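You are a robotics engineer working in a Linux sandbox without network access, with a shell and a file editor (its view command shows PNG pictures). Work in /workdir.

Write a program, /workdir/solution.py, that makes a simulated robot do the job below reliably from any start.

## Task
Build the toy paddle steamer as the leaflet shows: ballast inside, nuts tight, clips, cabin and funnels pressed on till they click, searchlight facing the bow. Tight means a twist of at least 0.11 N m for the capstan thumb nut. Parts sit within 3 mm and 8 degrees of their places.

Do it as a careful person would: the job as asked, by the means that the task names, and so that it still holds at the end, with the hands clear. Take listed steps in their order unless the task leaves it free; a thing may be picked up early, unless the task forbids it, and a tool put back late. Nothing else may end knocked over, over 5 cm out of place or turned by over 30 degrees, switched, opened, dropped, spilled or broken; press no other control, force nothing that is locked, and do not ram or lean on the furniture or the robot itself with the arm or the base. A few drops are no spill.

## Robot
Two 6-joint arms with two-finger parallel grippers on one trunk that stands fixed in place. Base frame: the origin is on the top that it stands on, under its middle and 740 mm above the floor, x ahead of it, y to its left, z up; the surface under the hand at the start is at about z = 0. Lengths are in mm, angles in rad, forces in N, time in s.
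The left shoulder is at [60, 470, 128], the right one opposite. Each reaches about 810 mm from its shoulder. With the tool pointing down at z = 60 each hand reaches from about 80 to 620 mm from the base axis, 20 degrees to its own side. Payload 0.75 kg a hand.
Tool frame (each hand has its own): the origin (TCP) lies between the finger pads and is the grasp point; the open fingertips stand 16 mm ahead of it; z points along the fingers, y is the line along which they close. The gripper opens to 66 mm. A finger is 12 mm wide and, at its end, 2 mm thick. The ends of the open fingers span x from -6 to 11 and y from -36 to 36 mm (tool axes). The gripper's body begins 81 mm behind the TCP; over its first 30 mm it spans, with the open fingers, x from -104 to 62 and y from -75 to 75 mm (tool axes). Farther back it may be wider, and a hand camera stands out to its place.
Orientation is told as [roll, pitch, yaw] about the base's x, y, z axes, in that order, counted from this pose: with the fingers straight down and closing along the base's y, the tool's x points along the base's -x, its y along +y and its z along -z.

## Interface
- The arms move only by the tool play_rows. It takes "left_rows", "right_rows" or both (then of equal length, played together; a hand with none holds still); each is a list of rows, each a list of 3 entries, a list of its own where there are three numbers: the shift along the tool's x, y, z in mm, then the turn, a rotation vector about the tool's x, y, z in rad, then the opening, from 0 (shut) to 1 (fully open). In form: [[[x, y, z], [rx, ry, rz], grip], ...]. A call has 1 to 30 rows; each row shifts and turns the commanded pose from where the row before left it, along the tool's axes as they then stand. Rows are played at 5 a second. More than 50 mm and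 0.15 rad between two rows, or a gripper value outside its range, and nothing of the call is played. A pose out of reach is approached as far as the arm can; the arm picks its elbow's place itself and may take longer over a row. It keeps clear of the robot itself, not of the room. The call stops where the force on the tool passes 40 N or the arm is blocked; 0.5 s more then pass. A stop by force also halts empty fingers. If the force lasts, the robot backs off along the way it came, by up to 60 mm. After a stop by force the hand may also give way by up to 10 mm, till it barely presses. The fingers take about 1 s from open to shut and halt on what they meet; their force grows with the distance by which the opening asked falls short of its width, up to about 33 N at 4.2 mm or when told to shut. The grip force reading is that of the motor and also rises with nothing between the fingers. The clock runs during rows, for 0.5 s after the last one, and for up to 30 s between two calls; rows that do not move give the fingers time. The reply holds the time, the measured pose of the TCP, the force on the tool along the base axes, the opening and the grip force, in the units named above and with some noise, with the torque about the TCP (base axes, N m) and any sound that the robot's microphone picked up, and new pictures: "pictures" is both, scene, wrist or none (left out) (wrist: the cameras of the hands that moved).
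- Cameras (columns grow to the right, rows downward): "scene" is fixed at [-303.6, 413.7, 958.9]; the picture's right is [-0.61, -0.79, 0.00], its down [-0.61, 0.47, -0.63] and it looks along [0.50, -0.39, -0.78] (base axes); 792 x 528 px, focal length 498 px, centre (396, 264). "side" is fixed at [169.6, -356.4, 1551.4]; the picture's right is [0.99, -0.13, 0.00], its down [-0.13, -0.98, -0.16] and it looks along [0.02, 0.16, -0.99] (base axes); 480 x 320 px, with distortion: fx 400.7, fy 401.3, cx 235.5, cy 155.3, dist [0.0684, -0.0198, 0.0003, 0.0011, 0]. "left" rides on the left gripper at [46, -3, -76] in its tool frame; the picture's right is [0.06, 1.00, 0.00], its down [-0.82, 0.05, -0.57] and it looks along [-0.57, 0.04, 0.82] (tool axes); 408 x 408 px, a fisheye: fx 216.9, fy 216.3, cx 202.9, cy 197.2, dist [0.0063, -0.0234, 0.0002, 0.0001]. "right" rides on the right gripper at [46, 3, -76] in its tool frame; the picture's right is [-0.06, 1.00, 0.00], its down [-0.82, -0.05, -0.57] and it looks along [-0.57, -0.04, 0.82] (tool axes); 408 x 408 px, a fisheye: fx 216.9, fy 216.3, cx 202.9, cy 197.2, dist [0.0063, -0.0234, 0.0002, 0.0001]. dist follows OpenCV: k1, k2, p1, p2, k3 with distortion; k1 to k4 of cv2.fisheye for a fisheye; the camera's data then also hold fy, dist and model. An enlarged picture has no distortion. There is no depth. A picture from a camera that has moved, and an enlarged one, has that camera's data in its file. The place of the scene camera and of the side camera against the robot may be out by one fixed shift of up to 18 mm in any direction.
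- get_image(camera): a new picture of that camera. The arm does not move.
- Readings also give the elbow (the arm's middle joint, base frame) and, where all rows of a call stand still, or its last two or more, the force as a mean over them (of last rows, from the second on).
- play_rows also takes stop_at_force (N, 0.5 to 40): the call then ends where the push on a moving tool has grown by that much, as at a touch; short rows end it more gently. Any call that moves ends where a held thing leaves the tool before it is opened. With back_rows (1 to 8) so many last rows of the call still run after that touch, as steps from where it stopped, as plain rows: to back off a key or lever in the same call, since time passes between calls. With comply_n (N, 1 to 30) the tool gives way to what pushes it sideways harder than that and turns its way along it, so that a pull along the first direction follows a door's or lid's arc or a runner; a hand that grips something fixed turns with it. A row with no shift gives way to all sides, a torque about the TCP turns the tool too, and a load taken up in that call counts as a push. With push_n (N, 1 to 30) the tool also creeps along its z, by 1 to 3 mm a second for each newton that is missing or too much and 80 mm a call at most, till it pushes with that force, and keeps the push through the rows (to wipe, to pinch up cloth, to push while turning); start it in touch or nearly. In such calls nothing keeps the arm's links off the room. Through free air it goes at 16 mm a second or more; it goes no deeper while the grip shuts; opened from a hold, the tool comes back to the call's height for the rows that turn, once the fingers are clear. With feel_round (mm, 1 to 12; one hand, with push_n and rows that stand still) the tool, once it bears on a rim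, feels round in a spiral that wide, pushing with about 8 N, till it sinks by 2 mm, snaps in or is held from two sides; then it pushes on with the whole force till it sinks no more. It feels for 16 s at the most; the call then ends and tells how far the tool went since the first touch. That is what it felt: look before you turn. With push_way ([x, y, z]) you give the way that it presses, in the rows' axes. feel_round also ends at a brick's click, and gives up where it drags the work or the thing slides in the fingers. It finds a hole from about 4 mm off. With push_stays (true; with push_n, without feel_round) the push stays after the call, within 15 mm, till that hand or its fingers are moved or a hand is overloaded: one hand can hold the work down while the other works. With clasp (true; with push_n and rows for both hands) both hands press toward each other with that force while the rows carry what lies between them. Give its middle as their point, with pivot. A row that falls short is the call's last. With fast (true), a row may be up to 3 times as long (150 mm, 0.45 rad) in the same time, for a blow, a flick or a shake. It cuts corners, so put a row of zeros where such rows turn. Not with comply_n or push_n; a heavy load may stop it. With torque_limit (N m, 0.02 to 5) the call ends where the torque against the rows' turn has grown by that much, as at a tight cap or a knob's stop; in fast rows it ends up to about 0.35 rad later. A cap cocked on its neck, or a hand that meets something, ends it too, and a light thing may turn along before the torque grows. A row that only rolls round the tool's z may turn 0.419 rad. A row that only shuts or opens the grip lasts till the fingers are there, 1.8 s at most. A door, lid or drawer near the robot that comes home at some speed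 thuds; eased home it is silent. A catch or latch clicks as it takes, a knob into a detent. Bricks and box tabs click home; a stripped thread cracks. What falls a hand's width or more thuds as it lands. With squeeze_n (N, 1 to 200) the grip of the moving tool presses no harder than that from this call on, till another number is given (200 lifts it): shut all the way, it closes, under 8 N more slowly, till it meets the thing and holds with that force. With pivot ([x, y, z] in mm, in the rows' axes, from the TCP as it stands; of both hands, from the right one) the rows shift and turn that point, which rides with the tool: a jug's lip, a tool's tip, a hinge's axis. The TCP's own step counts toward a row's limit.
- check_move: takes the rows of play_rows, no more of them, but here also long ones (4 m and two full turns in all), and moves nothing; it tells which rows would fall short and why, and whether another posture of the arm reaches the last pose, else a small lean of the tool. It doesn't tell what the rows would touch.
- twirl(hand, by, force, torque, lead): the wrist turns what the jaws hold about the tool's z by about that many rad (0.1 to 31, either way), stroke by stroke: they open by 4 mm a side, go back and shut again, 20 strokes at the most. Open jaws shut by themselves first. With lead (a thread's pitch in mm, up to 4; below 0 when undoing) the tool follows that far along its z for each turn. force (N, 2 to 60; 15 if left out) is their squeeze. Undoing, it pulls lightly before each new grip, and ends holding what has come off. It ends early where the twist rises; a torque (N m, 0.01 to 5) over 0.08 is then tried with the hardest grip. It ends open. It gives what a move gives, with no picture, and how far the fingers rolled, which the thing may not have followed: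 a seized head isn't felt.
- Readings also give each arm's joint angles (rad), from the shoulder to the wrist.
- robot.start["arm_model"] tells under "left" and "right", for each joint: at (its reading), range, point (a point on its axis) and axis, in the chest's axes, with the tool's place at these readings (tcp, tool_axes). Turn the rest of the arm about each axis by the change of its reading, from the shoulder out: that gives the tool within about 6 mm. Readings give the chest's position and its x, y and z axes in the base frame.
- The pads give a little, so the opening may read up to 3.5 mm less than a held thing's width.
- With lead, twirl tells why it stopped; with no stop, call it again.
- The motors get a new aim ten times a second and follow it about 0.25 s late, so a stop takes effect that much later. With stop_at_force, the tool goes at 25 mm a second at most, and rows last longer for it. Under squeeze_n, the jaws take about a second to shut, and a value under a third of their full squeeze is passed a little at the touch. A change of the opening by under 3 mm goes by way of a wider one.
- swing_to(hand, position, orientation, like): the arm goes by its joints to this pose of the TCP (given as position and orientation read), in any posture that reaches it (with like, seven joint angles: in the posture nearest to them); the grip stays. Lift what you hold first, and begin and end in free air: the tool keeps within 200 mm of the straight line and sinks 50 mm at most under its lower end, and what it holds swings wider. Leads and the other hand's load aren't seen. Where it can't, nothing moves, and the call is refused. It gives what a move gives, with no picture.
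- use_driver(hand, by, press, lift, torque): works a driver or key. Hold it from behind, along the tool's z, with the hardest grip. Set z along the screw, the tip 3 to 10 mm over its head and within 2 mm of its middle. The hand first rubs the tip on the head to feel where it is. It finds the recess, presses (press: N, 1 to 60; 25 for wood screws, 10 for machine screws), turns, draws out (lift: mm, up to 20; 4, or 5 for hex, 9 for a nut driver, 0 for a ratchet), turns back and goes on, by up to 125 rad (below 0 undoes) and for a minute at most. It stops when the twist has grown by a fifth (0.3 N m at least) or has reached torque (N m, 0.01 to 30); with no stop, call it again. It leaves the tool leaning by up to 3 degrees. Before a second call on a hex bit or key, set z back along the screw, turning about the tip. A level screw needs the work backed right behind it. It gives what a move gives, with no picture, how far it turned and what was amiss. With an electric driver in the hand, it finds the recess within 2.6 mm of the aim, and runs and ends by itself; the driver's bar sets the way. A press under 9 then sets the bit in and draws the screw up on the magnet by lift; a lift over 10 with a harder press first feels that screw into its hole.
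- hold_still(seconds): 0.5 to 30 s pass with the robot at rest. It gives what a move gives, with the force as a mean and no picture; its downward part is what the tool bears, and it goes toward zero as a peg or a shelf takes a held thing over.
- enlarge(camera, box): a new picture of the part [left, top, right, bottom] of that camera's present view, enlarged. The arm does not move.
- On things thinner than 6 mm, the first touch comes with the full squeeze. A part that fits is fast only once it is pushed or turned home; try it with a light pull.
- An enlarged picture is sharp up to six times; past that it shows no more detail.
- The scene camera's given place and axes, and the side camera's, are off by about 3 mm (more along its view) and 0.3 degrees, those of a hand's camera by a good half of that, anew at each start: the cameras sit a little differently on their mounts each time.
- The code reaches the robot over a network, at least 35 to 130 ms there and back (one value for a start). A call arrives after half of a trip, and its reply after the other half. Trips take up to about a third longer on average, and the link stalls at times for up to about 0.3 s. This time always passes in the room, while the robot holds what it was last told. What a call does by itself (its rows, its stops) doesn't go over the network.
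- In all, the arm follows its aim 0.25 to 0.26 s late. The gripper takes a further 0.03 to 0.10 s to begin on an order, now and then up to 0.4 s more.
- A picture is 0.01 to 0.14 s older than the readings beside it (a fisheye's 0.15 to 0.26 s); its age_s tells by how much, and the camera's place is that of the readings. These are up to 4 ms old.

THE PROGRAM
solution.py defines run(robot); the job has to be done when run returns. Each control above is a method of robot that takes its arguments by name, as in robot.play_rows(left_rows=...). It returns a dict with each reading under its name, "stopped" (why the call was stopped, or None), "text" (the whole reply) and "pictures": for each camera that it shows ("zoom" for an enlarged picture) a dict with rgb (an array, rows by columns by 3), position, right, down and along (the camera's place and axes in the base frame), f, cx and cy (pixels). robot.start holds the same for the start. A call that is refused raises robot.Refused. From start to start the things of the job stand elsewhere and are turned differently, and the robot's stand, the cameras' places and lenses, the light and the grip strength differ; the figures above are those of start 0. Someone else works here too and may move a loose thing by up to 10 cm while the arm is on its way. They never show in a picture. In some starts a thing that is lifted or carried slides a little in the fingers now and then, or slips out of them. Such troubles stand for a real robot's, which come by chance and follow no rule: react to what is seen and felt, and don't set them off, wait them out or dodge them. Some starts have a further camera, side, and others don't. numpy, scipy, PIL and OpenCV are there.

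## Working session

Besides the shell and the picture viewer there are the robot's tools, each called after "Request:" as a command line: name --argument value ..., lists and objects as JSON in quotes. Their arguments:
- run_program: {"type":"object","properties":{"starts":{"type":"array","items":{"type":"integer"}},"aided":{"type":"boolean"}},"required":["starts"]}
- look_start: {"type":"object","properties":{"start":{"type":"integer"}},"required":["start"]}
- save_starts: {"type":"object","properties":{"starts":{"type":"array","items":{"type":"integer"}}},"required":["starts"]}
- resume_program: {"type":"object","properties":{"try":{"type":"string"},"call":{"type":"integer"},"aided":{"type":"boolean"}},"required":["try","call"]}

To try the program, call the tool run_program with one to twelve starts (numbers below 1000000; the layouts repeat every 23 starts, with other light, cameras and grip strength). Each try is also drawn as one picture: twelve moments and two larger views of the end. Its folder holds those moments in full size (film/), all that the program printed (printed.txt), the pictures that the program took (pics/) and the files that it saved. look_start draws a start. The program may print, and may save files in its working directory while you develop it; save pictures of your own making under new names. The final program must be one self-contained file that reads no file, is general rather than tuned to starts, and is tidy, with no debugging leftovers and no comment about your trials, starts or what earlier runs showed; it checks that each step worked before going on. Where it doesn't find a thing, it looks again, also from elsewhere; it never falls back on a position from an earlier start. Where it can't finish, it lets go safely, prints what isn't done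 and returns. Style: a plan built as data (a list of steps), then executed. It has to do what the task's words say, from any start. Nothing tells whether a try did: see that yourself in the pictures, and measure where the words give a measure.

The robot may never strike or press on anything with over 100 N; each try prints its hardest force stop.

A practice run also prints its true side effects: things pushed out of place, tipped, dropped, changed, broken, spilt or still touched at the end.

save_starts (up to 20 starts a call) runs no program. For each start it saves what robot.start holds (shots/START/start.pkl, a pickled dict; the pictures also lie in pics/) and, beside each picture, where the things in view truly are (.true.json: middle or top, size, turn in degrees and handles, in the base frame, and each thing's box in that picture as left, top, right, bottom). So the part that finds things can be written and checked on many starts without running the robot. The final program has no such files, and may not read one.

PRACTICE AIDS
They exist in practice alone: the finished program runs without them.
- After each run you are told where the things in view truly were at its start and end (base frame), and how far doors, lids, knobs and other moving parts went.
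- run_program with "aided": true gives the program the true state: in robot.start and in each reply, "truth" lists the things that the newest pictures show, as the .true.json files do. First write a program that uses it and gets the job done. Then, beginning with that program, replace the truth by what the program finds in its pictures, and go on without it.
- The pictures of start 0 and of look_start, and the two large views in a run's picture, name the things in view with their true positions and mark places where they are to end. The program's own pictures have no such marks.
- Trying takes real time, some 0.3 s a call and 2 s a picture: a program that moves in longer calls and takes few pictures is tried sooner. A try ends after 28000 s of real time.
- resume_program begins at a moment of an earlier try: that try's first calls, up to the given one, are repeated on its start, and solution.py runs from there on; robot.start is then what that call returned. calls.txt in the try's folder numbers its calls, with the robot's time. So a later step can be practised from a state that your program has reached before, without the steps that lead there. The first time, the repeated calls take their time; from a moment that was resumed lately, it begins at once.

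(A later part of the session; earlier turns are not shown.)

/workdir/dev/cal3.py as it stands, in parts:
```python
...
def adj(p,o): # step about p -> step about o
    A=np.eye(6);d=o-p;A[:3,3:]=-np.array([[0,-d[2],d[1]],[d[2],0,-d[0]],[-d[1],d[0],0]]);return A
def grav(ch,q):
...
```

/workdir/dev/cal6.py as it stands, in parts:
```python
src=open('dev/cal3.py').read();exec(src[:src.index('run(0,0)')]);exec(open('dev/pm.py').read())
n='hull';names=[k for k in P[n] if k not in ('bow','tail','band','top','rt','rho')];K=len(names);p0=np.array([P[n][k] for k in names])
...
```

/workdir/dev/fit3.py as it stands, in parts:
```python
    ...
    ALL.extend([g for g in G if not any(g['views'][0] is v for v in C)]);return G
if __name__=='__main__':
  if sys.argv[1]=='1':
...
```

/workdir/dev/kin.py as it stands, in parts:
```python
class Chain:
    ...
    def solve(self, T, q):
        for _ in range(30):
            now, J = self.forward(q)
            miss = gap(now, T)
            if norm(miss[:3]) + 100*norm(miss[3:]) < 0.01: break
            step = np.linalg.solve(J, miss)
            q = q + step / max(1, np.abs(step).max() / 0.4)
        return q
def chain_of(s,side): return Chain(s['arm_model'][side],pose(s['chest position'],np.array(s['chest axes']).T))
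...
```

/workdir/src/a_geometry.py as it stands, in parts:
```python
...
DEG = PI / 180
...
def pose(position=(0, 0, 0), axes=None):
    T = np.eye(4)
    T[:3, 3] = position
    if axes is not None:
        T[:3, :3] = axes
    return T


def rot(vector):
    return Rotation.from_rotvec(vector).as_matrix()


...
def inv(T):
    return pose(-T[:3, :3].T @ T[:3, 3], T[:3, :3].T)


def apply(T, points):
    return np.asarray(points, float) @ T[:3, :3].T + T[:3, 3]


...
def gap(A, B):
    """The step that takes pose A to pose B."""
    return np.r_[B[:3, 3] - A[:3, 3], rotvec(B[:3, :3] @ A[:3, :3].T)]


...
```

```bash
cd /workdir; cat > dev/cal7.py <<'EOF'
src=open('dev/cal3.py').read();exec(src[:src.index('def run')])
D,_=pickle.load(open('dev/cal_0.01.pkl','rb'))
def data(k,s):
    d=D[k,s];ch=chain_of(d['S'],s);out=[];prev=None;sg=np.zeros(6)
    for r in d['rows']:
        if prev is not None: dq=r['q']-prev;sg=np.where(np.abs(dq)>.006,np.sign(dq),sg)
        prev=r['q']
        if r.get('sup',0)<.75: continue
        T=r['T'];J=r['J'];R=T[:3,:3];M=np.kron(np.eye(2),R);a=adj(T[:3,3],r['Bs'][:3,3])
        C=np.linalg.inv(a.T@r['info']@a)+np.diag([.2,.2,.2,.001,.001,.001])**2
        Ts=np.eye(4);links=[]
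        for axis,point,Rj in zip(ch.axes,ch.points,rot(ch.axes*(r['q']-ch.rest)[:,None])):
            Ts=Ts@pose(point-Rj@point,Rj);links.append(adj(apply(Ts,point),T[:3,3])@np.kron(np.eye(2),Ts[:3,:3]))
        cam=adj(apply(T,[46,0,-76]),T[:3,3])@M
        F=dict(off=J*.05,cam=cam*([1.5]*3+[.003]*3),hull=-adj(d['B'][:3,3],T[:3,3])*[.4,.4,.3,.001,.001,.006],grav=J*grav(ch,r['q'])*.02,back=J*sg*.02,camrot=cam[:,3:]*.05,gain=J*(r['q']-[1,.5,1,0,1.5,0])*.05,
           sin=np.c_[J*np.sin(r['q']),J*np.cos(r['q'])]*.03,sin2=np.c_[J*np.sin(2*r['q']),J*np.cos(2*r['q'])]*.03,base=adj(ch.points[0],T[:3,3])*([5]*3+[.03]*3),links=np.concatenate([l*([2]*3+[.02]*3) for l in links],1))
        out.append((F,gap(T,r['Tt']),np.linalg.inv(C),r))
    return out
DD={k:data(*k) for k in D}
def run(use,show=()):
    res=[];ev=0
    for key,dd in DD.items():
        A=[np.concatenate([F[u] for u in use],1) for F,_,_,_ in dd];H=np.eye(A[0].shape[1])+sum(a.T@d[2]@a for a,d in zip(A,dd));g=sum(a.T@d[2]@d[1] for a,d in zip(A,dd));x=np.linalg.solve(H,g)
        r=[d[1]-a@x for a,d in zip(A,dd)];res+=r;ev+=sum(d[1]@d[2]@d[1] for d in dd)-g@x+np.linalg.slogdet(H)[1]
        if key in show:
            for e,d in zip(r,dd): R=d[3]['T'][:3,:3];print(d[3]['q'].round(2),'tool',(R.T@e[3:]/DEG).round(1),(R.T@e[:3]).round(1),'base',(e[3:]/DEG).round(1))
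    print(use[3:],'ev',round(ev),'rms',(np.std(res,0)*[1,1,1,57.3,57.3,57.3]).round(2),'med',(np.median(np.abs(res),0)*[1,1,1,57.3,57.3,57.3]).round(2))
if __name__=='__main__':
  b=['off','cam','hull']
  run(b,[(4,'left')])
  for e in ('grav','back','camrot','gain','sin','sin2','base','links'): run(b+[e])
EOF
python3 dev/cal7.py
```

```text
[ 1.13  0.8   0.75 -0.01  1.6   0.33] tool [-0.7 -0.8  0. ] [ 0.8 -1.1 -0.6] base [-0.1 -1.1 -0. ]
[1.15 0.83 0.74 0.04 1.64 0.39] tool [-0.9 -1.   0.2] [ 1.1 -0.9  0.7] base [-0.1 -1.4 -0.2]
[ 1.12  0.81  0.78 -0.07  1.55  0.28] tool [-1.2 -1.5  0. ] [ 1.  -1.5 -1.2] base [-0.3 -1.9 -0.1]
[ 1.16  1.03  0.28 -0.07  1.8   0.55] tool [-0.2 -0.6  0.1] [ 1.4 -0.3 -0.1] base [-0.2 -0.6 -0.1]
[ 1.12  0.94  0.52 -0.06  1.7   1.22] tool [ 0.  -0.4  0.1] [ 0.1 -0.7 -0.4] base [ 0.  -0.4 -0.1]
[ 0.9   0.69  0.93 -0.05  1.49 -1.18] tool [ 0.2 -0.1 -0. ] [-0.3  0.2  0.6] base [0.  0.2 0. ]
[ 0.92  0.69  0.97 -0.05  1.53 -1.11] tool [ 0.3 -0.3 -0.1] [ 0.4 -0.6  1.7] base [-0.1  0.3  0.1]
[ 0.88  0.69  0.89 -0.05  1.44 -1.25] tool [ 0.1 -0.1 -0.1] [-0.   0.3  0.6] base [-0.1  0.2  0.1]
[ 0.98  0.61  1.12 -0.05  1.41 -1.79] tool [-0.1 -0.3  0. ] [-0.4 -0.5  1.4] base [-0.2  0.3 -0. ]
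[ 0.87  0.54  1.17 -0.05  1.43 -0.52] tool [0.6 0.4 0. ] [-0.2  0.8  1.2] base [ 0.3  0.7 -0. ]
[ 0.89  0.57  1.   -0.05  1.52  0.31] tool [-0.3  2.2  0.5] [-4.8 -0.2 -2.5] base [ 1.5  1.6 -0.4]
[ 1.08  1.    0.27 -0.06  1.84  0.97] tool [ 0.2 -1.7 -0. ] [ 3.   0.7 -2.1] base [-0.4 -1.6 -0. ]
[ 0.98  0.68  1.06 -0.08  1.49  0.92] tool [0.  2.3 0.3] [-1.6  0.1  2.5] base [ 0.1  2.3 -0.1]
[ 0.76  0.42  1.3   0.05  1.19 -0.45] tool [1.  1.2 0.3] [-2.7  1.9  2.2] base [ 0.8  1.3 -0.4]
[ 0.85  0.5   1.21  0.2   1.1  -1.47] tool [-0.  -0.2 -0.6] [ 1.  -0.2  0.8] base [-0.3  0.3  0.5]
[ 0.95  0.53  1.23 -0.22  1.18 -1.98] tool [-0.3 -0.4 -0. ] [-1.1 -1.1  2. ] base [-0.3  0.3 -0.1]
[ 0.94  0.61  0.94 -0.07  1.56 -0.66] tool [ 0.5 -0.  -0. ] [0.3 1.3 0.9] base [-0.   0.5  0.1]
[ 0.96  0.61  1.03 -0.09  1.57 -0.61] tool [0.3 0.2 0. ] [0.1 0.2 0.4] base [0.2 0.3 0. ]
[ 0.93  0.65  0.85 -0.04  1.53 -0.7 ] tool [ 0.3  0.  -0.1] [-0.1  1.2  0.1] base [0.  0.3 0.1]
[] ev 12006 rms [1.54 0.79 1.26 0.41 0.94 0.19] med [0.63 0.33 0.41 0.14 0.37 0.08]
['grav'] ev 11763 rms [1.51 0.77 1.22 0.41 0.93 0.18] med [0.6  0.29 0.39 0.14 0.39 0.08]
['back'] ev 12306 rms [1.54 0.78 1.27 0.41 0.93 0.19] med [0.63 0.32 0.43 0.14 0.38 0.08]
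['camrot'] ev 12110 rms [1.54 0.79 1.26 0.41 0.94 0.19] med [0.63 0.34 0.42 0.15 0.37 0.08]
['gain'] ev 11784 rms [1.51 0.79 1.23 0.41 0.92 0.16] med [0.62 0.3  0.4  0.13 0.38 0.07]
['sin'] ev 11548 rms [1.5  0.78 1.19 0.4  0.92 0.16] med [0.61 0.3  0.4  0.13 0.37 0.06]
['sin2'] ev 11712 rms [1.51 0.77 1.19 0.4  0.91 0.16] med [0.62 0.28 0.4  0.13 0.38 0.07]
['base'] ev 11133 rms [1.45 0.79 1.19 0.42 0.86 0.19] med [0.58 0.35 0.37 0.15 0.35 0.08]
['links'] ev 11018 rms [1.42 0.82 1.12 0.42 0.86 0.18] med [0.52 0.33 0.34 0.15 0.34 0.08]
```

```bash
cd /workdir && ls -la . src dev runs && cat src/a_geometry.py
```

```text
.:
total 48
drwxr-xr-x  8 agent agent  4096 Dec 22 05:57 .
drwxr-xr-x 22 root  root   4096 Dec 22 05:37 ..
drwxr-xr-x  2 agent agent  4096 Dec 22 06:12 dev
drwxr-xr-x  2 agent agent  4096 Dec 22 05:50 pics
drwxr-xr-x 13 agent agent  4096 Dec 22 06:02 runs
drwxr-xr-x 22 agent agent  4096 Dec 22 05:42 shots
-rw-r--r--  1 agent agent 11827 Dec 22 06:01 solution.py
drwxr-xr-x  2 agent agent  4096 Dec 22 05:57 src
drwxr-xr-x  3 agent agent  4096 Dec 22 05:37 start0

dev:
total 1528
drwxr-xr-x 2 agent agent   4096 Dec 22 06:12 .
drwxr-xr-x 8 agent agent   4096 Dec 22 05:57 ..
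-rw-r--r-- 1 agent agent   2020 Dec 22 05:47 base.py
-rw-r--r-- 1 agent agent 488364 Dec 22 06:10 cal.pkl
-rw-r--r-- 1 agent agent   1816 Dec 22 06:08 cal1.py
-rw-r--r-- 1 agent agent    542 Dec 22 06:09 cal2.py
-rw-r--r-- 1 agent agent   2197 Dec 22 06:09 cal3.py
-rw-r--r-- 1 agent agent   1265 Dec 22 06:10 cal4.py
-rw-r--r-- 1 agent agent   1359 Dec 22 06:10 cal5.py
-rw-r--r-- 1 agent agent   2464 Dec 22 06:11 cal6.py
-rw-r--r-- 1 agent agent   2213 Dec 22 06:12 cal7.py
-rw-r--r-- 1 agent agent 490501 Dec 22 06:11 cal_0.01.pkl
-rw-r--r-- 1 agent agent 490501 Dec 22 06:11 cal_3.pkl
-rw-r--r-- 1 agent agent    743 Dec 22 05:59 fit1.py
-rw-r--r-- 1 agent agent    939 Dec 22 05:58 fit2.py
-rw-r--r-- 1 agent agent   1615 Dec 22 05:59 fit3.py
-rw-r--r-- 1 agent agent   1767 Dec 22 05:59 fit4.py
-rw-r--r-- 1 agent agent   2128 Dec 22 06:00 fit5.py
-rw-r--r-- 1 agent agent   1460 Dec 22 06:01 kin.py
-rw-r--r-- 1 agent agent   1301 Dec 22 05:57 lib.py
-rw-r--r-- 1 agent agent    605 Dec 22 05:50 mont.py
-rw-r--r-- 1 agent agent   2494 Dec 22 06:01 params.json
-rw-r--r-- 1 agent agent  10656 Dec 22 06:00 pm.py

runs:
total 52
drwxr-xr-x 13 agent agent 4096 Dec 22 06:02 .
drwxr-xr-x  8 agent agent 4096 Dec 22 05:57 ..
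drwxr-xr-x  4 agent agent 4096 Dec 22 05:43 002_start0
drwxr-xr-x  4 agent agent 4096 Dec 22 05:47 003_start0
drwxr-xr-x  4 agent agent 4096 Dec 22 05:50 004_start0
drwxr-xr-x  4 agent agent 4096 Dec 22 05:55 005_start0
drwxr-xr-x  4 agent agent 4096 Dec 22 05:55 005_start23
drwxr-xr-x  4 agent agent 4096 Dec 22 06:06 006_start0
drwxr-xr-x  4 agent agent 4096 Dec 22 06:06 006_start1
drwxr-xr-x  4 agent agent 4096 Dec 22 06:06 006_start13
drwxr-xr-x  4 agent agent 4096 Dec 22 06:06 006_start4
drwxr-xr-x  4 agent agent 4096 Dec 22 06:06 006_start7
drwxr-xr-x  4 agent agent 4096 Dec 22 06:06 006_start9

src:
total 28
drwxr-xr-x 2 agent agent  4096 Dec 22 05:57 .
drwxr-xr-x 8 agent agent  4096 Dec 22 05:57 ..
-rw-r--r-- 1 agent agent  6617 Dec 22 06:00 a_geometry.py
-rw-r--r-- 1 agent agent 10990 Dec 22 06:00 c_vision.py
"""Builds the toy paddle steamer with two arms, steered by model-based vision."""
import itertools

import cv2
import numpy as np
from scipy.spatial.transform import Rotation

PI = np.pi
DEG = PI / 180
UP = np.array([0.0, 0.0, 1.0])
DOWNWARD = np.diag([-1.0, 1.0, -1.0])


# ---------------------------------------------------------------- poses (4 x 4, mm)

def pose(position=(0, 0, 0), axes=None):
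    T = np.eye(4)
    T[:3, 3] = position
    if axes is not None:
        T[:3, :3] = axes
    return T


def rot(vector):
    return Rotation.from_rotvec(vector).as_matrix()


def rotvec(axes):
    return Rotation.from_matrix(axes[:3, :3]).as_rotvec()


def at(x=0.0, y=0.0, z=0.0, yaw=0.0):
    return pose((x, y, z), rot([0, 0, yaw]))


def inv(T):
    return pose(-T[:3, :3].T @ T[:3, 3], T[:3, :3].T)


def apply(T, points):
    return np.asarray(points, float) @ T[:3, :3].T + T[:3, 3]


def yaw_of(T):
    return np.arctan2(T[1, 0] - T[0, 1], T[0, 0] + T[1, 1])


def tilt_of(T):
    return np.arccos(np.clip(T[2, 2], -1, 1))


def wrap(angle, period=2 * PI):
    return (angle + period / 2) % period - period / 2


def norm(v):
    return np.linalg.norm(v, axis=-1)


def unit(v):
    return v / (norm(v)[..., None] + 1e-12)


def nudged(T, step):
    """T shifted and turned about its own origin, along the outer frame's axes."""
    return pose(T[:3, 3] + step[:3], rot(step[3:]) @ T[:3, :3])


def gap(A, B):
    """The step that takes pose A to pose B."""
    return np.r_[B[:3, 3] - A[:3, 3], rotvec(B[:3, :3] @ A[:3, :3].T)]


def lifted(T, height):
    return pose(T[:3, 3] + height * UP, T[:3, :3])


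# ---------------------------------------------------------------- meshes

def circle(radius, n=24, x=0.0, y=0.0):
    a = np.arange(n) * 2 * PI / n
    return np.c_[x + radius * np.cos(a), y + radius * np.sin(a)]


def rectangle(length, width, x=0.0, y=0.0):
    return np.array([[1, 1], [-1, 1], [-1, -1], [1, -1]]) * [length / 2, width / 2] + [x, y]


def loft(colour, *levels, place=None):
    """A surface through closed outlines (points, z): from below outwards, up, then inwards."""
    loops = np.array([np.c_[outline, np.full(len(outline), z)] for outline, z in levels])
    colours = [colour] * (len(loops) - 1) if isinstance(colour, str) else list(colour)
    return (loops if place is None else apply(place, loops)), colours


def lathe(colour, profile, x=0.0, y=0.0, place=None, n=24):
    return loft(colour, *[(circle(r, n, x, y), z) for r, z in profile], place=place)


def prism(colour, outline, low, high, place=None):
    hub = np.tile(np.mean(outline, axis=0), (len(outline), 1))
    return loft(colour, (hub, low), (outline, low), (outline, high), (hub, high), place=place)


def block(colour, length, width, low, high, x=0.0, y=0.0, place=None):
    return prism(colour, rectangle(length, width, x, y), low, high, place)


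class Mesh:
    """Triangles (to hide and to paint) and short edge pieces (to match against pictures)."""

    def __init__(self, *lofts, rounding=0.0):
        self.rounding = rounding
        triangles, paint, edges = [], [], []
        for loops, colours in lofts:
            a, d = loops[:-1], loops[1:]
            b, c = np.roll(a, -1, axis=1), np.roll(d, -1, axis=1)
            normal = unit(np.cross(c - a, d - b))
            for corners in ((a, b, c), (a, c, d)):
                triangles.append(np.stack(corners, axis=2).reshape(-1, 3, 3))
                paint += [colour for colour in colours for _ in range(a.shape[1])]
            for k, ring in enumerate(loops):
                low, high = max(k - 1, 0), min(k, len(colours) - 1)
                marked = low == high or colours[low] != colours[high]
                edges.append((ring, np.roll(ring, -1, axis=0), normal[low], normal[high], marked))
            for k in range(len(colours)):
                edges.append((a[k], d[k], normal[k], np.roll(normal[k], 1, axis=0), False))
        triangles = np.concatenate(triangles)
        normals = np.cross(triangles[:, 1] - triangles[:, 0], triangles[:, 2] - triangles[:, 0])
        solid = norm(normals) > 1e-6
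        self.triangles, self.normals, self.paint = triangles[solid], unit(normals[solid]), np.array(paint)[solid]
        start, end, left, right = (np.concatenate([e[i] for e in edges]) for i in range(4))
        marked = np.concatenate([np.full(len(e[0]), e[4]) for e in edges])
        bend = np.sum(left * right, axis=1)
        faced = (norm(end - start) > 1e-6) & (norm(left) > 0.5) & (norm(right) > 0.5)
        keep = np.flatnonzero(faced & (marked | (bend < 0.99995)))
        pieces = np.ceil(norm(end - start)[keep] / 4).astype(int)
        self.source = index = np.repeat(keep, pieces)
        self.share = 1 / np.repeat(pieces, pieces)
        self.begin = np.concatenate([np.arange(n) / n for n in pieces])
        self.ends = start, end
        self.run = (end - start)[index] * self.share[:, None]
        self.start = start[index] + (end - start)[index] * self.begin[:, None]
        self.left, self.right, self.sharp = left[index], right[index], (marked | (bend < 0.72))[index]
        convex = (np.sum(np.cross(left, right) * (end - start), axis=1) < 0) & (bend < 0.72) & (bend > -0.5)
        self.core = (-(left + right) / np.maximum(1 + bend, 0.5)[:, None] * convex[:, None])[index]
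        self.points = np.unique(self.triangles.reshape(-1, 3).round(3), axis=0)
        self.middle = (self.points.min(axis=0) + self.points.max(axis=0)) / 2
        self.radius = norm(self.points - self.middle).max()

    def hides(self, eye, points):
        """Which of the points (own frame) lie behind this body, seen from the eye."""
        rays = points - eye
        reach = norm(rays)
        rays = rays / reach[:, None]
        along = rays @ (self.middle - eye)
        near = np.flatnonzero((along ** 2 + self.radius ** 2 > np.sum((self.middle - eye) ** 2))
                              & (along - self.radius < reach))
        hidden = np.zeros(len(points), bool)
        if len(near):
            depth = np.sum((self.triangles[:, 0] - eye) * self.normals, axis=1)
            front = depth < 0
            corners = self.triangles[front] - eye
            rays = rays[near]
            inside = np.ones((len(near), len(corners)), bool)
            for i in range(3):
                inside &= rays @ np.cross(corners[:, i], corners[:, i - 1]).T >= 0
            ray, face = np.nonzero(inside)
            slope = np.sum(rays[ray] * self.normals[front][face], axis=1)
            hidden[near[ray[depth[front][face] / np.minimum(slope, -1e-9) < reach[near][ray] - 0.6]]] = True
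        return hidden
```

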